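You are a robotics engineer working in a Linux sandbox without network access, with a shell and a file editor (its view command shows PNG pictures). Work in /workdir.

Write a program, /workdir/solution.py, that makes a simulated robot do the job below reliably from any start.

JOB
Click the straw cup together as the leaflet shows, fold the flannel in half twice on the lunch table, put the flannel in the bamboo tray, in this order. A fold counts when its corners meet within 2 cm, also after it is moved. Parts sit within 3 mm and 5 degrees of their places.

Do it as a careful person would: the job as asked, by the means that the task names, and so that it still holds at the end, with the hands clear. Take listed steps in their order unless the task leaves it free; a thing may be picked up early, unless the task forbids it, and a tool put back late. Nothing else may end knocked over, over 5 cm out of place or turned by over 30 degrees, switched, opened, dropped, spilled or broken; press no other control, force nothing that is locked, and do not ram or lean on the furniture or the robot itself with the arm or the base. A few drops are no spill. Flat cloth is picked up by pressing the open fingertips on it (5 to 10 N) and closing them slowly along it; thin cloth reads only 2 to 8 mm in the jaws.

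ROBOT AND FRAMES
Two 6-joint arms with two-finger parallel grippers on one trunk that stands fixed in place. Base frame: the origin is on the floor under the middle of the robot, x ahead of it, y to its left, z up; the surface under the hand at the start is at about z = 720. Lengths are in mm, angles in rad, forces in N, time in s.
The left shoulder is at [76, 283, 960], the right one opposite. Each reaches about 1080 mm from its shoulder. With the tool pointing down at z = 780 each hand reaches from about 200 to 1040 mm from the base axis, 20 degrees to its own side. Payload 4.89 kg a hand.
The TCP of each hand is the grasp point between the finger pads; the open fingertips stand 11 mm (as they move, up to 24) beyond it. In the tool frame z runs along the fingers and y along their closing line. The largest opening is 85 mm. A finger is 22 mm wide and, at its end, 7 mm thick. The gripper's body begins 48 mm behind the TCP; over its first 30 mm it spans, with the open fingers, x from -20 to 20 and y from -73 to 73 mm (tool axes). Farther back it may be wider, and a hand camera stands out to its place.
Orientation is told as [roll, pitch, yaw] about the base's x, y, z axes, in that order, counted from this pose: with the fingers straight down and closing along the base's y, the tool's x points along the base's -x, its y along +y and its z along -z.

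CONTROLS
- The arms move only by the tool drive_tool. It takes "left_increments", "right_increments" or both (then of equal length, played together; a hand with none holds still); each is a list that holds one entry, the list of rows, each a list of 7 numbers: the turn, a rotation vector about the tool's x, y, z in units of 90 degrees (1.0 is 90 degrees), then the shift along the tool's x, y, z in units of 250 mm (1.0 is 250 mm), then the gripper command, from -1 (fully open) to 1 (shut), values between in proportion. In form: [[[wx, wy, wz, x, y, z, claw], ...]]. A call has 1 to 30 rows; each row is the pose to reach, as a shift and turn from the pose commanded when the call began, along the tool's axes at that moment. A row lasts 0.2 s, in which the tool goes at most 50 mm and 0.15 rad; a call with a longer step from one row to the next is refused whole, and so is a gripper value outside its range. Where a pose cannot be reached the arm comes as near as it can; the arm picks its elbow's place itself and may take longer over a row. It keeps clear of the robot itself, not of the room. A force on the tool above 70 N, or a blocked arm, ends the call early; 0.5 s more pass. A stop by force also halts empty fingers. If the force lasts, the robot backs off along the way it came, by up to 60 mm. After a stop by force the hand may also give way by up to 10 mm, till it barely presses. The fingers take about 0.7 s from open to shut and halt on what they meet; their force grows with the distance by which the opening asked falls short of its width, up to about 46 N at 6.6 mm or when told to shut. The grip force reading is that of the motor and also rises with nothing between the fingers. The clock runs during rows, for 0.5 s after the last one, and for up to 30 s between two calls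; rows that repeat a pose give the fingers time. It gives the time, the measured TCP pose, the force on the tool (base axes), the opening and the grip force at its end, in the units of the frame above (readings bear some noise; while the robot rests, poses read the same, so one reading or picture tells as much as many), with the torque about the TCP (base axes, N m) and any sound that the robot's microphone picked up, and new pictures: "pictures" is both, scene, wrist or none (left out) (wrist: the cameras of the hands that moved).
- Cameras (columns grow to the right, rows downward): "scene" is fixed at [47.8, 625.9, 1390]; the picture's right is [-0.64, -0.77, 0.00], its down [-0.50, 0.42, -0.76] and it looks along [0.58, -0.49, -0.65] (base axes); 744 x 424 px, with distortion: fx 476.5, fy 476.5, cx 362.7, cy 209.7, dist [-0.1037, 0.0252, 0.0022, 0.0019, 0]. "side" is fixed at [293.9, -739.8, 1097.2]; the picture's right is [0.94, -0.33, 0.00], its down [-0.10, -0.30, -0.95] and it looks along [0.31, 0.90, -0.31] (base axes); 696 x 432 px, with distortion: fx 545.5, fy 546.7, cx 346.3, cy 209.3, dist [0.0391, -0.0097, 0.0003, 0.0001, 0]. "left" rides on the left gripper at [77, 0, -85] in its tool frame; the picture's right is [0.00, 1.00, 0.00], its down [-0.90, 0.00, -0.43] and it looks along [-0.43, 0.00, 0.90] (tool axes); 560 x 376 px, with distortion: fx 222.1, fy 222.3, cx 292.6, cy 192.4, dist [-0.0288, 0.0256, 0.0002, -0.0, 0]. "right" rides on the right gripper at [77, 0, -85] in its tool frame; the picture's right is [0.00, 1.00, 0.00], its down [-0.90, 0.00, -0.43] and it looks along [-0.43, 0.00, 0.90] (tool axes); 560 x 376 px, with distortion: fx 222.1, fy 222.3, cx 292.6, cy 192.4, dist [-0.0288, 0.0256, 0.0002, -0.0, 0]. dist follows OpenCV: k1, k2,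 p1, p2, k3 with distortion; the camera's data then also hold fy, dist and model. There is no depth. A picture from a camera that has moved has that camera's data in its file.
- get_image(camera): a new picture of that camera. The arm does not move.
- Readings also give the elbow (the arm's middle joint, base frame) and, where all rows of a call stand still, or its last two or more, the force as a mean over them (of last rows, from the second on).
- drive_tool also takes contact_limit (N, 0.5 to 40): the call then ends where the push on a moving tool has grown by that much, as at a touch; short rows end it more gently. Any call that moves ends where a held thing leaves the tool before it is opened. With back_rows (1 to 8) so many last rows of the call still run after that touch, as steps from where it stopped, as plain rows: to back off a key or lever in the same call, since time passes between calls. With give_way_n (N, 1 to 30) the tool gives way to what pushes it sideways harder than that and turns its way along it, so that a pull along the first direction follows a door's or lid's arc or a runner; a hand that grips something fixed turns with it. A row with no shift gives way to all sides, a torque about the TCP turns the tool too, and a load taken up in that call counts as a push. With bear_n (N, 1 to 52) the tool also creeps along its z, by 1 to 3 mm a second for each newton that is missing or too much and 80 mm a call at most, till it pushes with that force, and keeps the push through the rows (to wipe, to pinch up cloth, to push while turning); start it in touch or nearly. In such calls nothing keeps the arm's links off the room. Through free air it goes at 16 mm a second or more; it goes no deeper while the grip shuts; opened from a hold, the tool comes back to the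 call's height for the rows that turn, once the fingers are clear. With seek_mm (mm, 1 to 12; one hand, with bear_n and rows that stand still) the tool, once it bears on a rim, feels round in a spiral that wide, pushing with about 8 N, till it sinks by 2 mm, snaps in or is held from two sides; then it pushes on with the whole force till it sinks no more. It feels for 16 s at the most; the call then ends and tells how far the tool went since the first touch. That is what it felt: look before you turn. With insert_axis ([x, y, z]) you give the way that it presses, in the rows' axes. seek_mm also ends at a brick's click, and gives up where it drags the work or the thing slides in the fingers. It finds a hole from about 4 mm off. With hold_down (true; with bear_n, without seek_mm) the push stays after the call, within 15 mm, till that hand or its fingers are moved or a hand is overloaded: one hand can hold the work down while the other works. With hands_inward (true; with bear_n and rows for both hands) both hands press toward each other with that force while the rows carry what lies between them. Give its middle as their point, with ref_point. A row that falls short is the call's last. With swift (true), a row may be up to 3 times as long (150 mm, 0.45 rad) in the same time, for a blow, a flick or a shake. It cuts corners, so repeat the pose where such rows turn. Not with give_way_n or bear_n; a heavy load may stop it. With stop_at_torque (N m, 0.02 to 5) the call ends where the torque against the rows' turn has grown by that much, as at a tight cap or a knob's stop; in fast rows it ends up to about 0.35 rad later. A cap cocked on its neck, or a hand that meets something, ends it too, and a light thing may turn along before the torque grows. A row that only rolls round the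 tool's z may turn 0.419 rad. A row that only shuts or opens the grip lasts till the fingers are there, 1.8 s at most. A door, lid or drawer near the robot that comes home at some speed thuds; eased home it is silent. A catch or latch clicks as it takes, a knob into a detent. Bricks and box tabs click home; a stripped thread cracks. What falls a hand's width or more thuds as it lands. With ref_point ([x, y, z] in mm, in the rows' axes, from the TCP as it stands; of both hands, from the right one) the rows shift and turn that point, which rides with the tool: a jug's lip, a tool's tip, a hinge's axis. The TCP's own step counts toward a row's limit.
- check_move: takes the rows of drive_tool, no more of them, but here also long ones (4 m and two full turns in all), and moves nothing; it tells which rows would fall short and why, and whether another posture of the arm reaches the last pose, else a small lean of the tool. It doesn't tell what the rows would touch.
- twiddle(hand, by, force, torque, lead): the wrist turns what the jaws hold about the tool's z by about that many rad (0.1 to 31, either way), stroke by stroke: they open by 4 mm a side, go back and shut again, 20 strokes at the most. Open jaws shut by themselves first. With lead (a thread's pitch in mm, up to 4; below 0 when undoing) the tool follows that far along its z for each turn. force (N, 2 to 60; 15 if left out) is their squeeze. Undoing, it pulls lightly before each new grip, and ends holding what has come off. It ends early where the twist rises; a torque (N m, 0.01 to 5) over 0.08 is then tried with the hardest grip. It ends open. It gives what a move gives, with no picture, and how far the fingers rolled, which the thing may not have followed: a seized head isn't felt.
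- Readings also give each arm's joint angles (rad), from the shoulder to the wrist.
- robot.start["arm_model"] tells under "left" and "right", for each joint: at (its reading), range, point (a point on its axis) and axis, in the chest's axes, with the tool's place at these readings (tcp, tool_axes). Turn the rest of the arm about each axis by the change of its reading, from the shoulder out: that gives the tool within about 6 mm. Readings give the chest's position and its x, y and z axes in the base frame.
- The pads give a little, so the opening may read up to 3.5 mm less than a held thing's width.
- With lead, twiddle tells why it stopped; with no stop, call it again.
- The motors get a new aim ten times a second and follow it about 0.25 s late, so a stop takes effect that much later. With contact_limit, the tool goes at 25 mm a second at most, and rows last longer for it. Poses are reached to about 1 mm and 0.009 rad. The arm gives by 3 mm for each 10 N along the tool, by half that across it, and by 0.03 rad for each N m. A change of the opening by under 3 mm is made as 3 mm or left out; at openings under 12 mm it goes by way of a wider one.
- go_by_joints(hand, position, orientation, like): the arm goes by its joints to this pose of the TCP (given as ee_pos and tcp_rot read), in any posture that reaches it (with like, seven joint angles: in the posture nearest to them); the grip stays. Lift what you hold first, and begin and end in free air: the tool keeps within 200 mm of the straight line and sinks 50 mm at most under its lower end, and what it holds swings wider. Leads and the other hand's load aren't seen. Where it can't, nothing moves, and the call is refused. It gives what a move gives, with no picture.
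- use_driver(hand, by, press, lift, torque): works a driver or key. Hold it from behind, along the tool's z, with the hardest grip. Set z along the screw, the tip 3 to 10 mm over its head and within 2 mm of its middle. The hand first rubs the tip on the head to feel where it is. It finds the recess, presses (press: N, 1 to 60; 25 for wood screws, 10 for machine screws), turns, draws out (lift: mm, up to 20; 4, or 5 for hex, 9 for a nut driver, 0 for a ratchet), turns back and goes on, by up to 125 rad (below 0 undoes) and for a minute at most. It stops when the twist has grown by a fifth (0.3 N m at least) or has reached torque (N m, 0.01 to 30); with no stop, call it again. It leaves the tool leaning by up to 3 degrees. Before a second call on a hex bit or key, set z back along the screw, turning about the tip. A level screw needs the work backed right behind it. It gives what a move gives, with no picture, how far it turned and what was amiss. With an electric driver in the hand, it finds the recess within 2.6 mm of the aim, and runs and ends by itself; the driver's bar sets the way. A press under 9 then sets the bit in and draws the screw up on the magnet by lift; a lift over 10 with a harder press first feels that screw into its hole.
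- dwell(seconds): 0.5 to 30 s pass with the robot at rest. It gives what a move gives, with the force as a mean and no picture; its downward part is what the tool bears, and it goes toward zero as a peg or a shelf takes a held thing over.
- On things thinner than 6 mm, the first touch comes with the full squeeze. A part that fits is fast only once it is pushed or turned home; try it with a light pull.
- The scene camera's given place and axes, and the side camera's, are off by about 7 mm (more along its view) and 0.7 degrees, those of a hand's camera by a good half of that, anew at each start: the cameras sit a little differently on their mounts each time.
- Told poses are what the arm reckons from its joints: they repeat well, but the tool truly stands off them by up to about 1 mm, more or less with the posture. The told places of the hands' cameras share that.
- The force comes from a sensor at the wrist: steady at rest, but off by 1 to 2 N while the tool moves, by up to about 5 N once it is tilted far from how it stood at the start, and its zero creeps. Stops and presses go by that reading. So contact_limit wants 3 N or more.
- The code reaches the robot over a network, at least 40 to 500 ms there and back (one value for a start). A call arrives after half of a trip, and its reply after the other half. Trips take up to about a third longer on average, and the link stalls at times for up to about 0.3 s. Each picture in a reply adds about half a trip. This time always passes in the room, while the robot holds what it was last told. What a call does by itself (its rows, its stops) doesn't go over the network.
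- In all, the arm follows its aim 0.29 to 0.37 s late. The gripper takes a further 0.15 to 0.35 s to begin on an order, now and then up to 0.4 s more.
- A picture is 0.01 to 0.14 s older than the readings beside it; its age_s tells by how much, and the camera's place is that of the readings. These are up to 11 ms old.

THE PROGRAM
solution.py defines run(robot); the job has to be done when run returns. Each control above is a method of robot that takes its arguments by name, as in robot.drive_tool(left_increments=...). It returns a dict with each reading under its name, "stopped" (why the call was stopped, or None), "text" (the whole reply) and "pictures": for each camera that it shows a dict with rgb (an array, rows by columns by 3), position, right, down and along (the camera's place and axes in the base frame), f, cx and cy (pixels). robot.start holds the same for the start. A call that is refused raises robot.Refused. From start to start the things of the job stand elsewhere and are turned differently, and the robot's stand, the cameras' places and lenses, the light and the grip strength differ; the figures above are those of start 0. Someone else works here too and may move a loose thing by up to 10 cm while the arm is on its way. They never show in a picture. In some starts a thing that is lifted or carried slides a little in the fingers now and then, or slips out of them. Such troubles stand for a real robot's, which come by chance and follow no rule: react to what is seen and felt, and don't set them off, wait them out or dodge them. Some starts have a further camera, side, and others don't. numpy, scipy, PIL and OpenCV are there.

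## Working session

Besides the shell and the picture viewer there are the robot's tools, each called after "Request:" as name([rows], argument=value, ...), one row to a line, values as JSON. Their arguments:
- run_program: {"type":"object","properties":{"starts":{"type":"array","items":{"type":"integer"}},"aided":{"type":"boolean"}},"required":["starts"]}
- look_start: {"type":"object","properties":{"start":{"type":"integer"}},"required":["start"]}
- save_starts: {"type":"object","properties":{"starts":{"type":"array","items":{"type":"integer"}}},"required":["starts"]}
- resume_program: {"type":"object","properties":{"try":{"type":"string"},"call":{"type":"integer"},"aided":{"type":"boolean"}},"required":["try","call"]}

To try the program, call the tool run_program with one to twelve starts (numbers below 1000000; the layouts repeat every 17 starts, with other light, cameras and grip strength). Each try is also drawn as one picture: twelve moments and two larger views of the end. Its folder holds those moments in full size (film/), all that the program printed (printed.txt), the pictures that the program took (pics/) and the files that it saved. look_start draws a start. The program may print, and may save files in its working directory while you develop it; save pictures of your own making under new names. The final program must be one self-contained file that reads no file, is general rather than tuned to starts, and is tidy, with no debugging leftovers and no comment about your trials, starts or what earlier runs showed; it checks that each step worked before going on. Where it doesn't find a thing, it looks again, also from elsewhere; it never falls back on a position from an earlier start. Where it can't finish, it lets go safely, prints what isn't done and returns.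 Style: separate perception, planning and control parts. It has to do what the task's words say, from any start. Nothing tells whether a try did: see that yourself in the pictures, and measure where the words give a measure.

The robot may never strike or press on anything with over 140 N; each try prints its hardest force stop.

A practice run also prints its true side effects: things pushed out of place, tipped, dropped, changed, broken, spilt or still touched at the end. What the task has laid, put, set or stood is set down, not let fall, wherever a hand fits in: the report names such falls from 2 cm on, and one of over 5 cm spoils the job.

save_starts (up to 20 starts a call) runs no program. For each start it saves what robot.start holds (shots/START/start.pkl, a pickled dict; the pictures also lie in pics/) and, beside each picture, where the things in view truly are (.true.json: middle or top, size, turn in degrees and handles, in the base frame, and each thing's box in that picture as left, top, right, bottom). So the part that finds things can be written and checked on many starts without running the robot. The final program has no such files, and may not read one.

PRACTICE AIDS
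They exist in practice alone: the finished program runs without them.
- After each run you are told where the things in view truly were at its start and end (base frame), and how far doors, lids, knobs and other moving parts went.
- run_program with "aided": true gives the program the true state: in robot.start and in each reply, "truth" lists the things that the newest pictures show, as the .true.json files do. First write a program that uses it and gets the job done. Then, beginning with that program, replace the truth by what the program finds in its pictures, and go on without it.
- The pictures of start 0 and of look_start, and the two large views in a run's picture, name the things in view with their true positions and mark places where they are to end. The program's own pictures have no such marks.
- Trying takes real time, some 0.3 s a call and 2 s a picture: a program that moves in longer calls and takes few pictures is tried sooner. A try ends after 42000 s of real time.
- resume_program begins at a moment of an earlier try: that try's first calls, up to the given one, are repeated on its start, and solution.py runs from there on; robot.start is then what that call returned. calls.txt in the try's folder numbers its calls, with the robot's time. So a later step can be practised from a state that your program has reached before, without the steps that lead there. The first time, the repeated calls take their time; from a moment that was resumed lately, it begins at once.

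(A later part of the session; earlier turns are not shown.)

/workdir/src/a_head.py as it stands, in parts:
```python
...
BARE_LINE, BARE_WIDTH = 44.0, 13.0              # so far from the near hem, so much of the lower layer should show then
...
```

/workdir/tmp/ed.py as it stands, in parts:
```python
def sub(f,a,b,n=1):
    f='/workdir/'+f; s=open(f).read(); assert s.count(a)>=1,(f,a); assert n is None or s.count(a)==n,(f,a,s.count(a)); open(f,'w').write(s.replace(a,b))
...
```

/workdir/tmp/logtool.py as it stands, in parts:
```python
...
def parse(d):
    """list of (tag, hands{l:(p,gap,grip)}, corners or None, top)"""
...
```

```bash
cd /workdir; cat src/i_flannel.py
```

```text
# ---------------------------------------------------------------------------
# The job: the flannel
# ---------------------------------------------------------------------------

class FlannelJob:
    """Both hands spread the flannel and fold it once; the left one folds it again and takes it to the tray."""

    def __init__(self, rig, scene):
        self.rig, self.scene, self.left, self.right = rig, scene, rig.left, rig.right
        self.sides = {rig.left: 1, rig.right: -1}
        self.patch = None           # the flannel as last seen
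        self.view = None            # and the picture of it
        self.laid = False           # once it has been, its near hem is the one that hung free
        self.floor = {}             # the table's level as each hand's outer finger last felt it
        self.facing = None          # heading from its middle to where its four corners meet, while that is known

    def spot(self, ahead, aside=0.0, z=0.0):
        """A place counted from the table's edge and the middle of the free strip."""
        return np.array([self.scene.edge + ahead, self.scene.cloth_line + aside, z])

    def park(self, arm):
        side = self.sides[arm]
        place = self.spot(200, 308, 250) if arm is self.left else self.spot(170, -452, 260)
        if side * (arm.aim.place[1] - place[1]) < -30 or arm.aim.place[2] < TRAVEL_LEVEL:
            arm.go(*arm.over_to(Way(place, pointing_down(0), WIDE_OPEN)))

    def look_down(self, arm, place, height):
        self.park(self.right if arm is self.left else self.left)
        return arm.look(*arm.over_to(camera_on(place, height, arm.base), 150))

    def observe(self, arm, near, level=3.0, height=420.0):
        """Find the whole flannel, from above; level is how high its outline lies."""
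        for shift in (0, 0, 0, 200 * Y, -400 * Y):
            self.view = self.look_down(arm, near + shift, height)
            patch = find_flannel(self.view, self.scene.edge, level)
            if patch and patch.whole:
                self.patch = patch
                return patch
            near, height = patch.centre if patch else near + shift, min(height + 35, 470)
        raise Trouble('the flannel is not to be seen as a whole')

    def feel_heights(self, arm, pinch):
        """Touch down with one fingertip after the other; gives the heights of the inner and the outer one."""
        def touch(inner, outer):
            start = replace(pinch, lean=30).pose(inner, outer, pinch.opening)
            arm.go(start._replace(opening=pinch.opening), step=10)
            if not arm.touch(start.place - 35 * Z, 3.5, step=3):
                raise Trouble('the fingers met nothing where the flannel should be')
            return np.array([inner, outer]) + arm.tcp[2] - start.place[2]

        inner, _ = touch(pinch.thickness + 14, 22)
        _, outer = touch(inner + 14, min(inner - pinch.thickness, 5) + 6)
        return inner, outer

    def find_footing(self, arm, pinch, steps):
        """Feel the heights; where the outer finger lands on the board or on the cloth, step off it."""
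        inner, outer = self.feel_heights(arm, pinch)
        for _ in range(steps):
            if outer > self.floor.get(arm, .7) + 1.1:
                arm.shift(15 * Z)
                if self.scene.inset(pinch.spot + (pinch.opening + 7) * pinch.outward)[0] > -15:
                    pinch.opening -= 6
                else:
                    pinch.spot = pinch.spot + 7 * pinch.outward
                inner, outer = self.feel_heights(arm, pinch)
        if outer > (2.5 if steps else BOARD_THICKNESS + 3):
            raise Trouble('the outer finger does not get down to the table')
        if steps:
            self.floor[arm] = outer
        return inner, outer

    def pinch(self, pinches, force=10.0, steps=2):
        """Set the open fingers on the cloth and close them along it; gives the height of the cloth's top."""
        drive = self.rig.drive
        drive({arm: arm.over_to(p.pose(p.thickness + 30, 38, p.opening)._replace(opening=p.opening), 130)
               for arm, p in pinches.items()})
        heights = {arm: self.find_footing(arm, p, steps) for arm, p in pinches.items()}
        drive({arm: pinches[arm].closing(inner - GIVE * force - .7, outer - GIVE * force)
               for arm, (inner, outer) in heights.items()}, hold=1, lenient=True)
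        drive({arm: [Way(arm.aim.place + 15 * Z)] for arm in pinches}, step=10)
        self.check_hold(*pinches)
        return max(inner for inner, _ in heights.values())

    @staticmethod
    def hold(*arms):
        return min(arm.gap for arm in arms) > .6

    def check_hold(self, *arms):
        if not self.hold(*arms):
            raise Trouble('the flannel is not between the fingers')

    def slide(self, arm, start, goal, spin=0.0):
        """Push the cloth over the table under the open fingertips."""
        arm.go(*arm.over_to(Way(at(start, 75), pointing_down(70), WIDE_OPEN)))
        if not arm.touch(at(start, 8), 4):
            raise Trouble('the fingers met nothing where the flannel should be')
        z = arm.tcp[2] - 1.5
        arm.go(Way(at(start, z)), Way(at(goal, z), pointing_down(70 + spin)), Way(at(goal, z + 4)), step=20)
        arm.shift(50 * Z)

    def corners_to_lift(self):
        """Two neighbouring corners, the right one first, after bringing them within reach of both hands."""
        tray = self.find_tray() if self.laid else None
        self.observe(self.left, self.patch.centre if self.patch else self.spot(250, 128))
        goal = self.spot(180, -27)
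        for remaining in (3, 2, 1, 0):
            pairs = self.patch.corner_pairs(-X if self.laid else X)
            if not pairs:
                raise Trouble('the flannel shows no two corners')
            right, left = sorted(pairs[0], key=lambda tip: tip.place[1])
            askew = heading(left.place - right.place) - 90
            crowding = max(0, FINGER_ROOM - beyond_rim(left.place, tray)) if tray else 0
            if not remaining or abs(askew) < 50 and distance(self.patch.centre, goal) < 90 and not crowding:
                return right, left
            if abs(askew) < 50 and crowding:
                self.slide(self.left, self.patch.centre, self.patch.centre - (crowding + 12) * Y)
            else:
                self.slide(self.left, self.patch.centre, goal, np.clip(-askew, -45, 45))
            self.observe(self.left, goal + 25 * X, height=380)

    def lay_out(self):
        """Lift the flannel by two corners, let it hang out and draw it flat onto the table."""
        drive = self.rig.drive
        tips = self.corners_to_lift()
        self.park(self.left)
        for arm in (self.right, self.left):
            self.pinch({arm: corner_pinch(tips, self.patch.centre, self.sides[arm], arm.base)}, 9, steps=0)
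        drive({arm: [Way(at(arm.aim.place, 160), pointing_down(arm.yaw)),
                     Way(self.spot(155, side * 95, 350), pointing_down(-70 * side))]
               for arm, side in self.sides.items()}, step=35)
        drive({arm: [Way(self.spot(155, side * 165, 350))] for arm, side in self.sides.items()},
              step=3, contact_limit=3)
        self.check_hold(*self.sides)
        drive({arm: laying_ways(self.scene, arm.tcp[1] - 3 * side, side) for arm, side in self.sides.items()}, step=28)
        drive({arm: smoothing_ways(arm.aim, side) for arm, side in self.sides.items()}, step=20)
        self.laid = True

    def lies_neatly(self, folds):
        """Look whether the flannel lies as it should after so many folds."""
        ahead, aside, level, height = ((225, -12, 3, 420), (95, 110, 5, 330), (105, 105, 12, 300))[folds]
        return self.observe(self.right, self.spot(ahead, aside), level, height).is_neat(folds)

    def keep_to_the_strip(self):
        """Draw a flat flannel that has come to lie near the board or the tray back to the middle."""
        astray = self.scene.cloth_line - self.patch.centre[1]
        if abs(astray) > ASTRAY:
            start = self.patch.centre + np.sign(astray) * .4 * CLOTH_SIDE * Y
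            self.slide(self.right, start, start + astray * Y)
            if not self.lies_neatly(0):
                raise Trouble('the flannel does not lie flat')

    def turn_over(self, folds):
        """Carry out the hands' parts in a fold."""
        self.pinch({arm: fold.pinch for arm, fold in folds.items()}, 11)
        self.rig.drive({arm: fold.over() for arm, fold in folds.items()}, step=20)
        if not self.hold(*folds):
            self.rig.drive({arm: fold.back() for arm, fold in folds.items()}, step=20)
        self.check_hold(*folds)
        self.rig.drive({arm: fold.out() for arm, fold in folds.items()}, step=20)

    def fold_once(self):
        """Carry the far hem over onto the near one."""
        self.keep_to_the_strip()
        self.turn_over({arm: first_fold(self.patch.corner_tips(), side) for arm, side in self.sides.items()})

    def stroke_out(self, bare):
        """The left hand holds the strip down while the right one draws the upper layer toward its right end."""
        hold, start, end = stroke_places(self.patch, bare)
        for arm, place in ((self.right, start), (self.left, hold)):
            arm.go(*arm.over_to(Way(at(place, 70), pointing_down(-70 * self.sides[arm]), 0), 130))
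        for arm, place, force in ((self.left, hold, 8), (self.right, start, STROKE_FORCE)):
            if not arm.touch(at(place, 15), force):
                raise Trouble('the fingers met nothing where the flannel should be')
        self.right.shift(end - start, step=3, hold=1)
        self.rig.drive({arm: [Way(arm.aim.place + 60 * Z), Way(opening=WIDE_OPEN)] for arm in self.sides}, step=20)

    def fold_again(self):
        """Carry the strip's right end over onto its left end, once the upper layer reaches far enough there."""
        for remaining in (2, 1, 0):
            bare = bare_width(self.view, self.patch)
            if not remaining or bare < BARE_WIDTH + 5:
                break
            self.stroke_out(bare)
            if not self.lies_neatly(1):
                raise Trouble('the first fold has come apart')
        self.park(self.right)
        self.turn_over({self.left: second_fold(self.patch, bare)})

    def fold(self):
        """Lay out, fold and fold again; a look after each step tells whether to go on, repeat it or begin anew."""
        steps, done = (self.lay_out, self.fold_once, self.fold_again), 0
        for _ in range(9):
            with suppress(Trouble):
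                persist(self.rig, steps[done], 1)
            done = next((count for count in (done + 1, done) if count and self.lies_neatly(count - 1)), 0)
            if done == len(steps):
                self.facing = 135.0
                return
        raise Trouble('it does not come to lie neatly')

    def find_tray(self):
        near = self.spot(235, 338, TRAY_RIM)
        for shift, height in ((0, 400), (-60 * X, 440), (80 * Y + 60 * X, 440)):
            view = self.look_down(self.left, near + shift, height)
            tray = find_rectangle([view], (TRAY_SIDE,) * 2, near, 180)
            if tray:
                return tray
        raise Trouble('the tray is nowhere to be seen')

    def look_at_packet(self, arm, near, spin=0.0):
        """Find the packet; where it juts out over the table's edge, its outline from before fills in the rest."""
        known, seen = self.patch, self.observe(arm, near, 12, 300)
        on_table = seen.border[:, 0] > self.scene.edge + BRINK + 3
        if seen.is_neat(2) and not on_table.all():
            self.patch = known.moved_onto(seen.border[on_table], spin)
        return self.patch

    def bring_to_edge(self):
        """Push the packet till the corner where the flannel's four corners meet juts out over the table's edge."""
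        arm, edge = self.right, self.scene.edge
        self.park(self.left)
        for _ in range(3):
            if self.patch.border[:, 0].min() < edge - OVERHANG + 8:
                return
            ways, spin = push_to_edge(self.patch, self.facing, edge, self.floor.get(arm, 0) + 2.5)
            arm.go(*arm.over_to(ways[0]._replace(place=ways[0].place + 40 * Z), 130))
            arm.go(*ways, step=8)
            arm.shift(60 * Z)
            self.facing = 180.0
            if not self.look_at_packet(arm, at((edge + 60, self.patch.centre[1] - 30), 0), spin).is_neat(2):
                raise Trouble('the flannel has come apart')
        raise Trouble("the flannel does not come to the table's edge")

    def carry_to_tray(self):
        """Take the packet by all four corners, so that they cannot shift, and lay it in the tray; gives the tray."""
        arm = self.left
        self.bring_to_edge()
        tray = self.find_tray()
        plans = (jutting_corner_pinch(self.patch, lean) for lean in CARRYING_LEANS)
        pinch, approach, closing = next((plan for plan in plans if arm.can_reach(*plan[1])), (None,) * 3)
        if not pinch:
            raise Trouble('the left hand does not reach the flannel')
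        arm.go(*arm.over_to(approach[0], 130))
        arm.go(*approach[1:], step=10)
        arm.go(*closing, step=6, hold=1)
        self.check_hold(arm)
        ways, there = carry_ways(pinch, self.patch.centre, tray)
        self.facing = None
        arm.go(*ways, step=20)
        self.check_hold(arm)
        arm.go(*there.opening_up(RELEASE, TRAY_FLOOR + 6), step=20)
        return self.find_tray()

    def recover_packet(self):
        """After a failed carry: a packet that has fallen or come apart is folded anew, unless it is on the tray."""
        tray, packet = self.find_tray(), self.look_at_packet(self.left, self.patch.centre)
        if beyond_rim(packet.centre, tray) < 0:
            raise Trouble('the flannel has fallen onto the tray')
        if self.facing is None or not packet.is_neat(2):
            self.fold()

    def put_in_tray(self):
        tray = persist(self.rig, self.carry_to_tray, 3, self.recover_packet)
        packet = self.observe(self.left, tray.centre, 12, 300)
        if beyond_rim(packet.border, tray) > 15:
            raise Trouble('the flannel does not lie within the rim')
        if not packet.is_neat(2):
            raise Trouble('the flannel has come apart on the way')
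```

```bash
cd /workdir; sed -n 30,62p src/a_head.py; sed -n 95,165p src/f_clothplan.py; grep -n "def bare_width" -A32 src/*.py | cut -d- -f3- | head -60; cat tmp/bare71.py
```

```text
BOARD_SIDES, BOARD_THICKNESS = (165.0, 230.0), 8.0
HANDLE_MIDDLE, HANDLE_TOP = 55.0, 72.0
HANDLE_LOOP = ((38, 20), (48, 22), (58, 28), (65, 38), (66, 50), (63, 62), (56, 68), (48, 64), (42, 54), (38, 44))
STAND_TOP = 45.0
CLICK_FORCE, SEATING_FORCE, SIDEWAYS_FORCE = 52.0, 22.0, 14.0

TRAY_SIDE, TRAY_RIM, TRAY_FLOOR = 204.0, 18.0, 5.0
CLOTH_SIDE = 292.0
BRINK = 8.0                                     # of the table, left out because the floor may look like the flannel
ROUNDING = 6.0                                  # by which the outline seen falls short of a corner
CORNER_FLAP, FIRST_FLAP, SECOND_FLAP = 52.0, 34.0, 52.0     # cloth taken between the fingers
# Where a fold sets its corner down, toward the robot and to the left of the corner below. The right one of the
# first fold stays short, because the second fold takes that layer round the inner, shorter way.
FIRST_FOLD_AIM = {1: (1.0, 8.0), -1: (10.0, 25.3)}
SECOND_FOLD_AIM = (-8.0, 17.0)
BARE_LINE, BARE_WIDTH = 44.0, 13.0              # so far from the near hem, so much of the lower layer should show then
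STROKE_LINE, STROKE_FORCE = 36.0, 3.5           # how far from the near hem, and how hard, a short layer is stroked out
STROKE_LOSS = 5.0                               # by which it follows the fingers less far
# A fold's arch in eight steps: the heights above its end, and how far each hand of the first one bows inward.
FIRST_ARCH = (37, 55, 65, 60, 42, 24, 15, 12)
SECOND_ARCH = (39, 55, 66, 69, 64, 51, 33, 12)
BOW = {1: (2, 4, 7, 9, 10, 7, 3, 0), -1: (7, 18, 31, 43, 45, 34, 13, 0)}
SECOND_HOLD = 30.0                              # how far from the near hem the second fold takes hold
PINNING_LEAN = -12.0
CARRYING_LEANS = (38.0, 32.0, 27.0, 22.0)       # the more the better, as far as the arm reaches
OVERHANG = 30.0                                 # of the packet's corner, so that a finger gets under it
RELEASE = 27.0                                  # height at which the fingers let the packet's corner go
PACKET_TOP = 22.0                               # under a light touch
FINGER_ROOM = 42.0                              # that a pinch needs between a corner and the tray
ASTRAY = 23.0                                   # how far off the middle of the free strip the flat cloth may lie
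CARRYING_HEIGHT = 205.0                         # at which the hanging packet clears the tray's rim

X, Y, Z = np.eye(3)
        self.pinch = Pinch(start - flap * outward, outward, nearest_yaw(outward, wanted_yaw), flap + 12, thickness, 7)
        self.end = at(goal - flap * self.onward, 3 + 1.5 * thickness)
        self.flap, self.spin, self.arch = flap, -2 * slant, arch

    def over(self):
        """The arch to just above the goal."""
        pinch, ways = self.pinch, []
        for t, offset in zip(np.linspace(0, 1, 9)[1:], self.arch):
            place = at(pinch.spot + (self.end - pinch.spot) * (1 - np.cos(np.pi * t)) / 2, self.end[2]) + offset
            lean = (1 - t) * pinch.lean - t * PINNING_LEAN
            ways.append(pinch.turned(self.spin * t).leaning(place, lean, pinch.thickness))
        return ways

    def back(self):
        """The arch the other way, to where it began."""
        return self.over()[-2::-1] + [self.pinch.pose(15, 15, self.pinch.thickness)]

    def out(self):
        """Pin, open slowly, brush and rise."""
        gap, wide = self.pinch.thickness, self.flap + 12
        hand, pin = replace(self.pinch.turned(self.spin), outward=self.onward), self.end - gap * self.onward
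        asked = np.r_[0, 0, 0, np.arange(gap + 3.5, wide, 3.5), wide, wide]
        lift = np.r_[6, 2, np.zeros(len(asked) - 2)]
        rows = [hand.leaning(pin + z * Z, PINNING_LEAN, max(actual, gap))._replace(opening=order)
                for order, actual, z in zip(asked, np.r_[0, asked], lift)]
        return rows + [hand.leaning(pin + away * self.flap * self.onward + up * Z, PINNING_LEAN, wide)
                       for away, up in ((0, 11 + 1.2 * gap), (.9, 13 + 1.2 * gap), (.9, 90))]


def aimed(corners, place, aim):
    """A place shifted by an aim: toward the robot and to the left, along the cloth's sides."""
    leftward = unit(corners[0] - corners[1])
    return place + aim[0] * np.cross(Z, leftward) + aim[1] * leftward


def first_fold(corners, side):
    """For the left (side 1) or the right (-1) hand: the far hem goes onto the near one."""
    near, far = (corners[0], corners[3]) if side > 0 else (corners[1], corners[2])
    arch = np.outer(FIRST_ARCH, Z) - side * np.outer(BOW[side], Y)
    return Fold(far, aimed(corners, near, FIRST_FOLD_AIM[side]), FIRST_FLAP, side * 45, 4, -70 * side, arch)


def stroke_places(strip, bare):
    """Where to hold the strip, and from where to where to stroke its upper layer if too much lies bare beside it."""
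    edge = strip.corner_tips()[1] + STROKE_LINE * towards(strip.heading)
    return [edge + away * towards(strip.heading + 90)
            for away in (.87 * CLOTH_SIDE, bare + 22, BARE_WIDTH + 22 - STROKE_LOSS)]


def second_fold(strip, bare):
    """The strip's right end goes onto its left end; less far where the inner layer is likely to stick out."""
    corners = [strip.outermost(towards(strip.heading + side * 135), 6) for side in (1, -1)]
    left, right = (aimed(corners, corner, (-SECOND_HOLD, 0)) for corner in corners)
    aim = np.add(SECOND_FOLD_AIM, (0, min(.85 * (bare - BARE_WIDTH), 4)))
    return Fold(right, aimed(corners, left, aim), SECOND_FLAP, 0, 8, 0, np.outer(SECOND_ARCH, Z))


def open_corner(packet, facing):
    """Tip and outward direction of the packet's corner that faces about this way."""
    outward = towards(facing + wrap(packet.heading + 45 - facing, 90))
    return packet.outermost(outward, 16), outward


def push_to_edge(packet, facing, edge, z):
    """The open fingers push the packet's creased side along an arc, till its corner juts out over the table's edge."""
    tip, outward = open_corner(packet, facing)
    onward, spin = turn(Z, 45) @ outward, wrap(180 - heading(outward))
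    behind = packet.centre - (((packet.centre - packet.border) @ onward).max() + 7) * onward
    travel = edge - OVERHANG + distance(tip, packet.centre) - packet.centre[0]
    turns = [turn(Z, spin * t) for t in np.linspace(0, 1, 9)]
    course = np.cumsum([0 * X] + [(a + b) @ onward for a, b in zip(turns, turns[1:])], 0)
src/d_table.py:181:def bare_width(view, strip):
    """How far the lower layer shows at the right end of the flannel folded once; it lies in the upper one's shade."""
    leftward = towards(strip.heading + 90)
    along, across, _ = ((strip.border - strip.corner_tips()[1]) @ turn(Z, strip.heading) - BARE_LINE * X).T
    side = (np.abs(along) < 25) & (across < 40)
    places = strip.border[side, None] + np.outer(np.arange(1, 56), leftward) + 5 * Z
    light = np.log(view.sample(cv2.GaussianBlur(view.rgb[..., :2].sum(2), (0, 0), .5), view.project(places)) + .02)
    rise = np.minimum(light[:, 4:] - light[:, :-4], .12)

    def step_on(line):
        columns = np.round(line[0] - 3 + line[1] * along[side]).astype(int)
        return (rise[np.arange(len(rise)), columns.clip(0, 50)] * (columns >= 0)).sum()

    return max(product(np.arange(3, 46, .5), np.arange(-.6, .1, .04)), key=step_on)[0]


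import sys; sys.path.insert(0,'/workdir/tmp')
from plib import *
import itertools, pickle
from multiprocessing import Pool
D={
'071_start660':([586,302],-105,[[531,378,728],[529,380,752],[534,388,739],[532,380,734]]),
'071_start661':([601,415],-111,[[557,498,728],[554,499,748],[561,505,741],[559,501,734]]),
'071_start662':([645,328],-57,[[672,420,728],[674,422,749],[658,418,740],[674,420,735]]),
'071_start663':([526,422],-70,[[568,505,728],[563,508,755],[566,510,739],[563,507,733]]),
'071_start664':([653,428],-86,[[718,496,728],[715,503,749],[695,503,739],[716,497,735]]),
'071_start665':([556,313],-93,[[625,379,728],[630,378,749],[630,382,741],[628,379,735]]),
'071_start666':([619,367],-65,[[650,452,728],[652,456,748],[648,459,739],[654,453,734]]),
'071_start667':([616,339],-60,[[631,431,728],[632,429,754],[638,433,739],[635,433,734]]),
'071_start668':([697,379],-86,[[763,449,728],[763,451,747],[764,449,741],[765,450,736]]),
'071_start669':([646,409],-83,[[699,486,728],[696,493,744],[700,484,739],[692,489,733]]),
'071_start670':([635,209],-80,[[699,282,728],[704,285,746],[699,276,738],[685,274,734]]),
'071_start671':([707,453],-101,[[652,530,728],[656,534,747],[664,543,739],[656,536,733]]),
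'067_start631':([560,321],-93,[[632,383,728],[633,379,748],[636,380,742],[634,387,738]]),
'068_start636':([643,200],-78,[[698,285,728],[696,276,746],[695,285,739],[697,274,734]]),
'068_start637':([712,445],-101,[[654,518,728],[658,526,750],[659,534,735],[656,521,734]]),
'068_start638':([544,278],-93,[[615,342,728],[612,348,749],[624,340,741],[615,345,734]]),
'068_start639':([638,347],-103,[[582,428,728],[580,417,746],[580,416,741],[580,427,737]]),
'068_start640':([720,343],-112,[[681,432,728],[685,434,749],[677,427,739],[683,430,735]]),
'068_start641':([582,452],-111,[[533,536,728],[533,534,749],[542,543,740],[534,540,740]]),
'068_start642':([533,380],-96,[[602,441,728],[601,447,749],[610,443,739],[600,445,733]]),
'068_start643':([583,308],-105,[[533,392,728],[540,390,754],[531,384,743],[537,390,741]]),
'068_start644':([607,410],-111,[[559,493,728],[557,496,750],[564,501,740],[557,496,734]]),
'068_start645':([654,331],-57,[[674,426,728],[671,425,747],[676,426,740],[674,424,734]]),
'068_start646':([521,418],-70,[[562,501,728],[561,502,756],[559,505,740],[568,502,734]]),
'068_start647':([659,435],-86,[[716,510,728],[713,518,741],[723,507,737],[715,510,734]]),
'069_start642':([533,384],-96,[[608,441,728],[608,441,756],[610,442,740],[607,443,734]]),
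'069_start638':([543,276],-93,[[615,338,728],[610,347,742],[624,332,738],[617,338,734]]),
'070_start648':([562,321],-93,[[630,387,728],[627,390,753],[623,393,740],[631,390,737]]),
'070_start649':([607,353],-65,[[637,443,728],[629,442,760],[641,447,740],[638,446,734]]),
'070_start650':([610,335],-60,[[630,431,728],[624,427,751],[637,433,740],[628,431,734]]),
'070_start651':([693,378],-86,[[747,452,728],[757,459,747],[764,453,736],[747,455,734]]),
'070_start652':([653,399],-83,[[702,481,728],[703,485,747],[718,473,731],[699,480,734]]),
'070_start653':([640,206],-78,[[694,290,728],[682,281,752],[709,281,740],[691,294,737]]),
'070_start654':([721,445],-101,[[662,521,728],[672,525,754],[669,529,739],[666,525,733]]),
'070_start655':([548,278],-93,[[613,349,728],[613,352,751],[623,347,738],[614,349,734]]),
'070_start656':([643,353],-103,[[594,434,728],[591,433,748],[594,439,741],[593,438,735]]),
'070_start657':([716,350],-112,[[686,439,728],[688,440,750],[680,432,740],[686,441,735]]),
'070_start658':([580,438],-111,[[540,523,728],[534,524,749],[532,518,740],[539,524,738]]),
'070_start659':([537,382],-96,[[612,443,728],[602,451,747],[609,443,741],[612,443,735]])}
def one(k):
    m,t,c=D[k]; c=np.array(c,float)
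    d=c[:,:2].mean(0)-m; h=np.degrees(np.arctan2(d[1],d[0]))
    a=min((t+90*j for j in range(-4,5)),key=lambda a:abs(a-(h-45)))
    u=towards(a)[:2]; v=np.array([-u[1],u[0]])
    r=np.array([[(p-c[0])[:2]@u,(p-c[0])[:2]@v] for p in c[1:]])
    mx=max(np.linalg.norm((a-b)[:2]) for a,b in itertools.combinations(c,2))
    fs=sorted(glob.glob(f'/workdir/runs/{k}/pics/*_right.png')); cam=Camera(); bs=[]; ims=[]
    if len(fs)<10: return k,[],r,mx,[]
    for f in fs[1:6]: loadview(f,cam)
    edge=find_table_edge(loadview(fs[2],cam))
    for f in fs[-6:]:
        vw=loadview(f,cam)
        try: p=find_flannel(vw,edge,5.)
        except Exception: p=None
        if p and p.is_neat(1):
            bs.append(float(bare_width(vw,p)))
            im=np.dstack([seen_from_above(vw,vw.rgb[...,j],at(p.centre,5),(190,330),.9)[0] for j in (2,1,0)])
            ims.append((im[::-1,::-1]*200).clip(0,255).astype(np.uint8))
    return k,bs,r,mx,ims
if __name__=='__main__':
    R=Pool(4).map(one,[k for k in D if k[:3] in sys.argv[1:]]); R.sort(key=lambda x:x[2][1][0]-x[2][0][0])
    T=[]
    for k,bs,r,mx,ims in R:
        print(k,bs,'c1',r[0].round(),'c2',r[1].round(),'c3',r[2].round(),'c2-c1',(r[1]-r[0]).round(),'max %.1f'%mx)
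        for b,im in zip(bs,ims):
            im=np.ascontiguousarray(im); cv2.putText(im,f'{k[1:3]}_{k[-3:]} b{b} m{mx:.0f}',(3,14),0,.5,(255,0,0),1); T.append(im)
    while len(T)%5: T.append(0*T[0])
    cv2.imwrite('/tmp/a.png',np.vstack([np.hstack(T[i:i+5]) for i in range(0,len(T),5)]))
```

```bash
cd /workdir; timeout 200 python3 tmp/bare70.py 2>&1 | tail -30; timeout 200 python3 tmp/bare71.py 2>&1 | tail -30; ls runs | tail -5
```

```text
070_start653 [3.0] c1 [-14.  -6.] c2 [ 13. -12.] c3 [-2.  5.] c2-c1 [26. -6.] max 27.0
068_start638 [4.5] c1 [-3.  6.] c2 [ 9. -2.] c3 [-0.  3.] c2-c1 [12. -7.] max 14.4
068_start644 [6.5] c1 [2. 3.] c2 [ 9. -2.] c3 [2. 3.] c2-c1 [ 7. -5.] max 9.4
070_start655 [6.5] c1 [-0.  3.] c2 [10. -1.] c3 [1. 0.] c2-c1 [10. -4.] max 11.2
070_start656 [6.5] c1 [-2.  3.] c2 [5. 1.] c3 [4. 2.] c2-c1 [ 7. -2.] max 6.7
070_start650 [9.0] c1 [-7. -0.] c2 [ 7. -2.] c3 [-2.  1.] c2-c1 [14. -1.] max 14.3
068_start639 [10.0] c1 [-11.  -1.] c2 [-12.  -1.] c3 [-1.  2.] c2-c1 [-1. -0.] max 12.2
068_start637 [11.0] c1 [ 9. -2.] c2 [17. -2.] c3 [ 3. -1.] c2-c1 [8. 1.] max 16.8
070_start652 [11.0] c1 [1. 4.] c2 [ 15. -10.] c3 [-3. -1.] c2-c1 [ 13. -14.] max 20.2
068_start642 [12.5] c1 [-2.  6.] c2 [8. 3.] c3 [-2.  4.] c2-c1 [ 9. -3.] max 10.2
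070_start658 [12.5] c1 [-1.  6.] c2 [-8.  6.] c3 [1. 1.] c2-c1 [-6. -0.] max 9.4
069_start638 [13.0] c1 [-5.  9.] c2 [ 9. -6.] c3 [2. 0.] c2-c1 [ 15. -14.] max 20.5
068_start645 [13.5] c1 [-3.  1.] c2 [ 2. -1.] c3 [-1. -2.] c2-c1 [ 5. -2.] max 5.1
068_start647 [13.5] c1 [-2.  8.] c2 [ 7. -3.] c3 [-1.  0.] c2-c1 [  9. -12.] max 14.9
069_start642 [13.5] c1 [0. 0.] c2 [2. 1.] c3 [-1.  2.] c2-c1 [2. 1.] max 3.2
067_start631 [14.0] c1 [ 1. -4.] c2 [ 4. -3.] c3 [2. 4.] c2-c1 [3. 1.] max 8.1
068_start636 [14.0] c1 [-4. -8.] c2 [-3.  1.] c3 [ -3. -11.] c2-c1 [1. 9.] max 11.2
070_start649 [14.0] c1 [-8.  2.] c2 [5. 2.] c3 [2. 2.] c2-c1 [13. -1.] max 13.0
070_start651 [14.5] c1 [10.  6.] c2 [17. -0.] c3 [0. 3.] c2-c1 [ 7. -6.] max 17.1
068_start640 [15.0] c1 [ 3. -3.] c2 [-6.  2.] c3 [-1. -3.] c2-c1 [-9.  5.] max 10.6
070_start654 [20.0, 15.0] c1 [ 6. -9.] c2 [ 9. -5.] c3 [ 5. -3.] c2-c1 [3. 4.] max 10.8
070_start657 [15.0] c1 [ 2. -1.] c2 [-9.  3.] c3 [2. 1.] c2-c1 [-10.   4.] max 11.3
070_start659 [15.0] c1 [-11.   7.] c2 [-3. -0.] c3 [0. 0.] c2-c1 [ 8. -7.] max 12.8
068_start646 [16.0] c1 [-1.  1.] c2 [-1.  5.] c3 [ 6. -1.] c2-c1 [-1.  4.] max 9.5
070_start648 [16.0] c1 [-3.  3.] c2 [-7.  6.] c3 [1. 3.] c2-c1 [-4.  3.] max 9.2
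068_start641 [16.5] c1 [-2. -1.] c2 [10. -6.] c3 [4. 0.] c2-c1 [12. -5.] max 12.7
068_start643 [17.5] c1 [-0. -7.] c2 [-8. -0.] c3 [-1. -4.] c2-c1 [-8.  7.] max 10.8
Traceback (most recent call last):
  File "/workdir/tmp/bare71.py", line 73, in <module>
    cv2.imwrite('/tmp/a.png',np.vstack([np.hstack(T[i:i+5]) for i in range(0,len(T),5)]))
                             ~~~~~~~~~^^^^^^^^^^^^^^^^^^^^^^^^^^^^^^^^^^^^^^^^^^^^^^^^^^
ValueError: need at least one array to concatenate
071_start667
071_start668
071_start669
071_start670
071_start671
```

```bash
cd /workdir; cmp solution.py tmp/clean_071.py.txt && echo same; timeout 200 python3 tmp/bare71.py 071 2>&1 | tail -30
```

```text
same
071_start664 [17.5, 15.5] c1 [-3.  7.] c2 [-22.   9.] c3 [-2.  1.] c2-c1 [-20.   1.] max 24.0
071_start662 [17.0] c1 [3. 1.] c2 [-13.   6.] c3 [ 2. -1.] c2-c1 [-16.   5.] max 16.5
071_start670 [16.0] c1 [5. 2.] c2 [-1. -6.] c3 [-15.  -5.] c2-c1 [-6. -8.] max 22.0
071_start666 [32.0, 20.0, 14.0] c1 [4. 3.] c2 [1. 7.] c3 [ 4. -1.] c2-c1 [-2.  4.] max 8.5
071_start665 [17.5, 15.5] c1 [ 5. -1.] c2 [5. 3.] c3 [3. 0.] c2-c1 [-0.  4.] max 5.8
071_start668 [13.5] c1 [0. 2.] c2 [ 1. -0.] c3 [2. 1.] c2-c1 [ 1. -2.] max 2.2
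071_start669 [12.5] c1 [-2.  7.] c2 [ 1. -2.] c3 [-7.  4.] c2-c1 [ 3. -9.] max 9.8
071_start663 [15.5] c1 [-4.  5.] c2 [-0.  5.] c3 [-4.  4.] c2-c1 [4. 1.] max 5.8
071_start667 [20.0, 14.5] c1 [-0. -2.] c2 [ 7. -2.] c3 [ 4. -0.] c2-c1 [7. 0.] max 7.3
071_start661 [11.5] c1 [-0.  3.] c2 [ 8. -1.] c3 [ 4. -1.] c2-c1 [ 8. -4.] max 9.2
071_start660 [8.5] c1 [1. 2.] c2 [10. -0.] c3 [ 2. -0.] c2-c1 [ 9. -3.] max 10.4
071_start671 [23.5, 20.0, 14.5] c1 [ 5. -3.] c2 [15. -9.] c3 [ 7. -3.] c2-c1 [10. -6.] max 17.7
```

```bash
cd /workdir/tmp && python3 -c "
from ed import sub
sub('src/i_flannel.py','bare < BARE_WIDTH + 5','bare < BARE_WIDTH + 3')
sub('src/a_head.py','STROKE_LOSS = 5.0 ','STROKE_LOSS = 7.0 ')
" && cd /workdir && python3 tmp/build.py && diff solution.py tmp/clean_071.py.txt; python3 -c "import ast;ast.parse(open('solution.py').read())" && cp solution.py tmp/clean_072.py.txt
```

```text
2193 lines
47c47
< STROKE_LOSS = 7.0                               # by which it follows the fingers less far
---
> STROKE_LOSS = 5.0                               # by which it follows the fingers less far
2080c2080
<             if not remaining or bare < BARE_WIDTH + 3:
---
>             if not remaining or bare < BARE_WIDTH + 5:
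```

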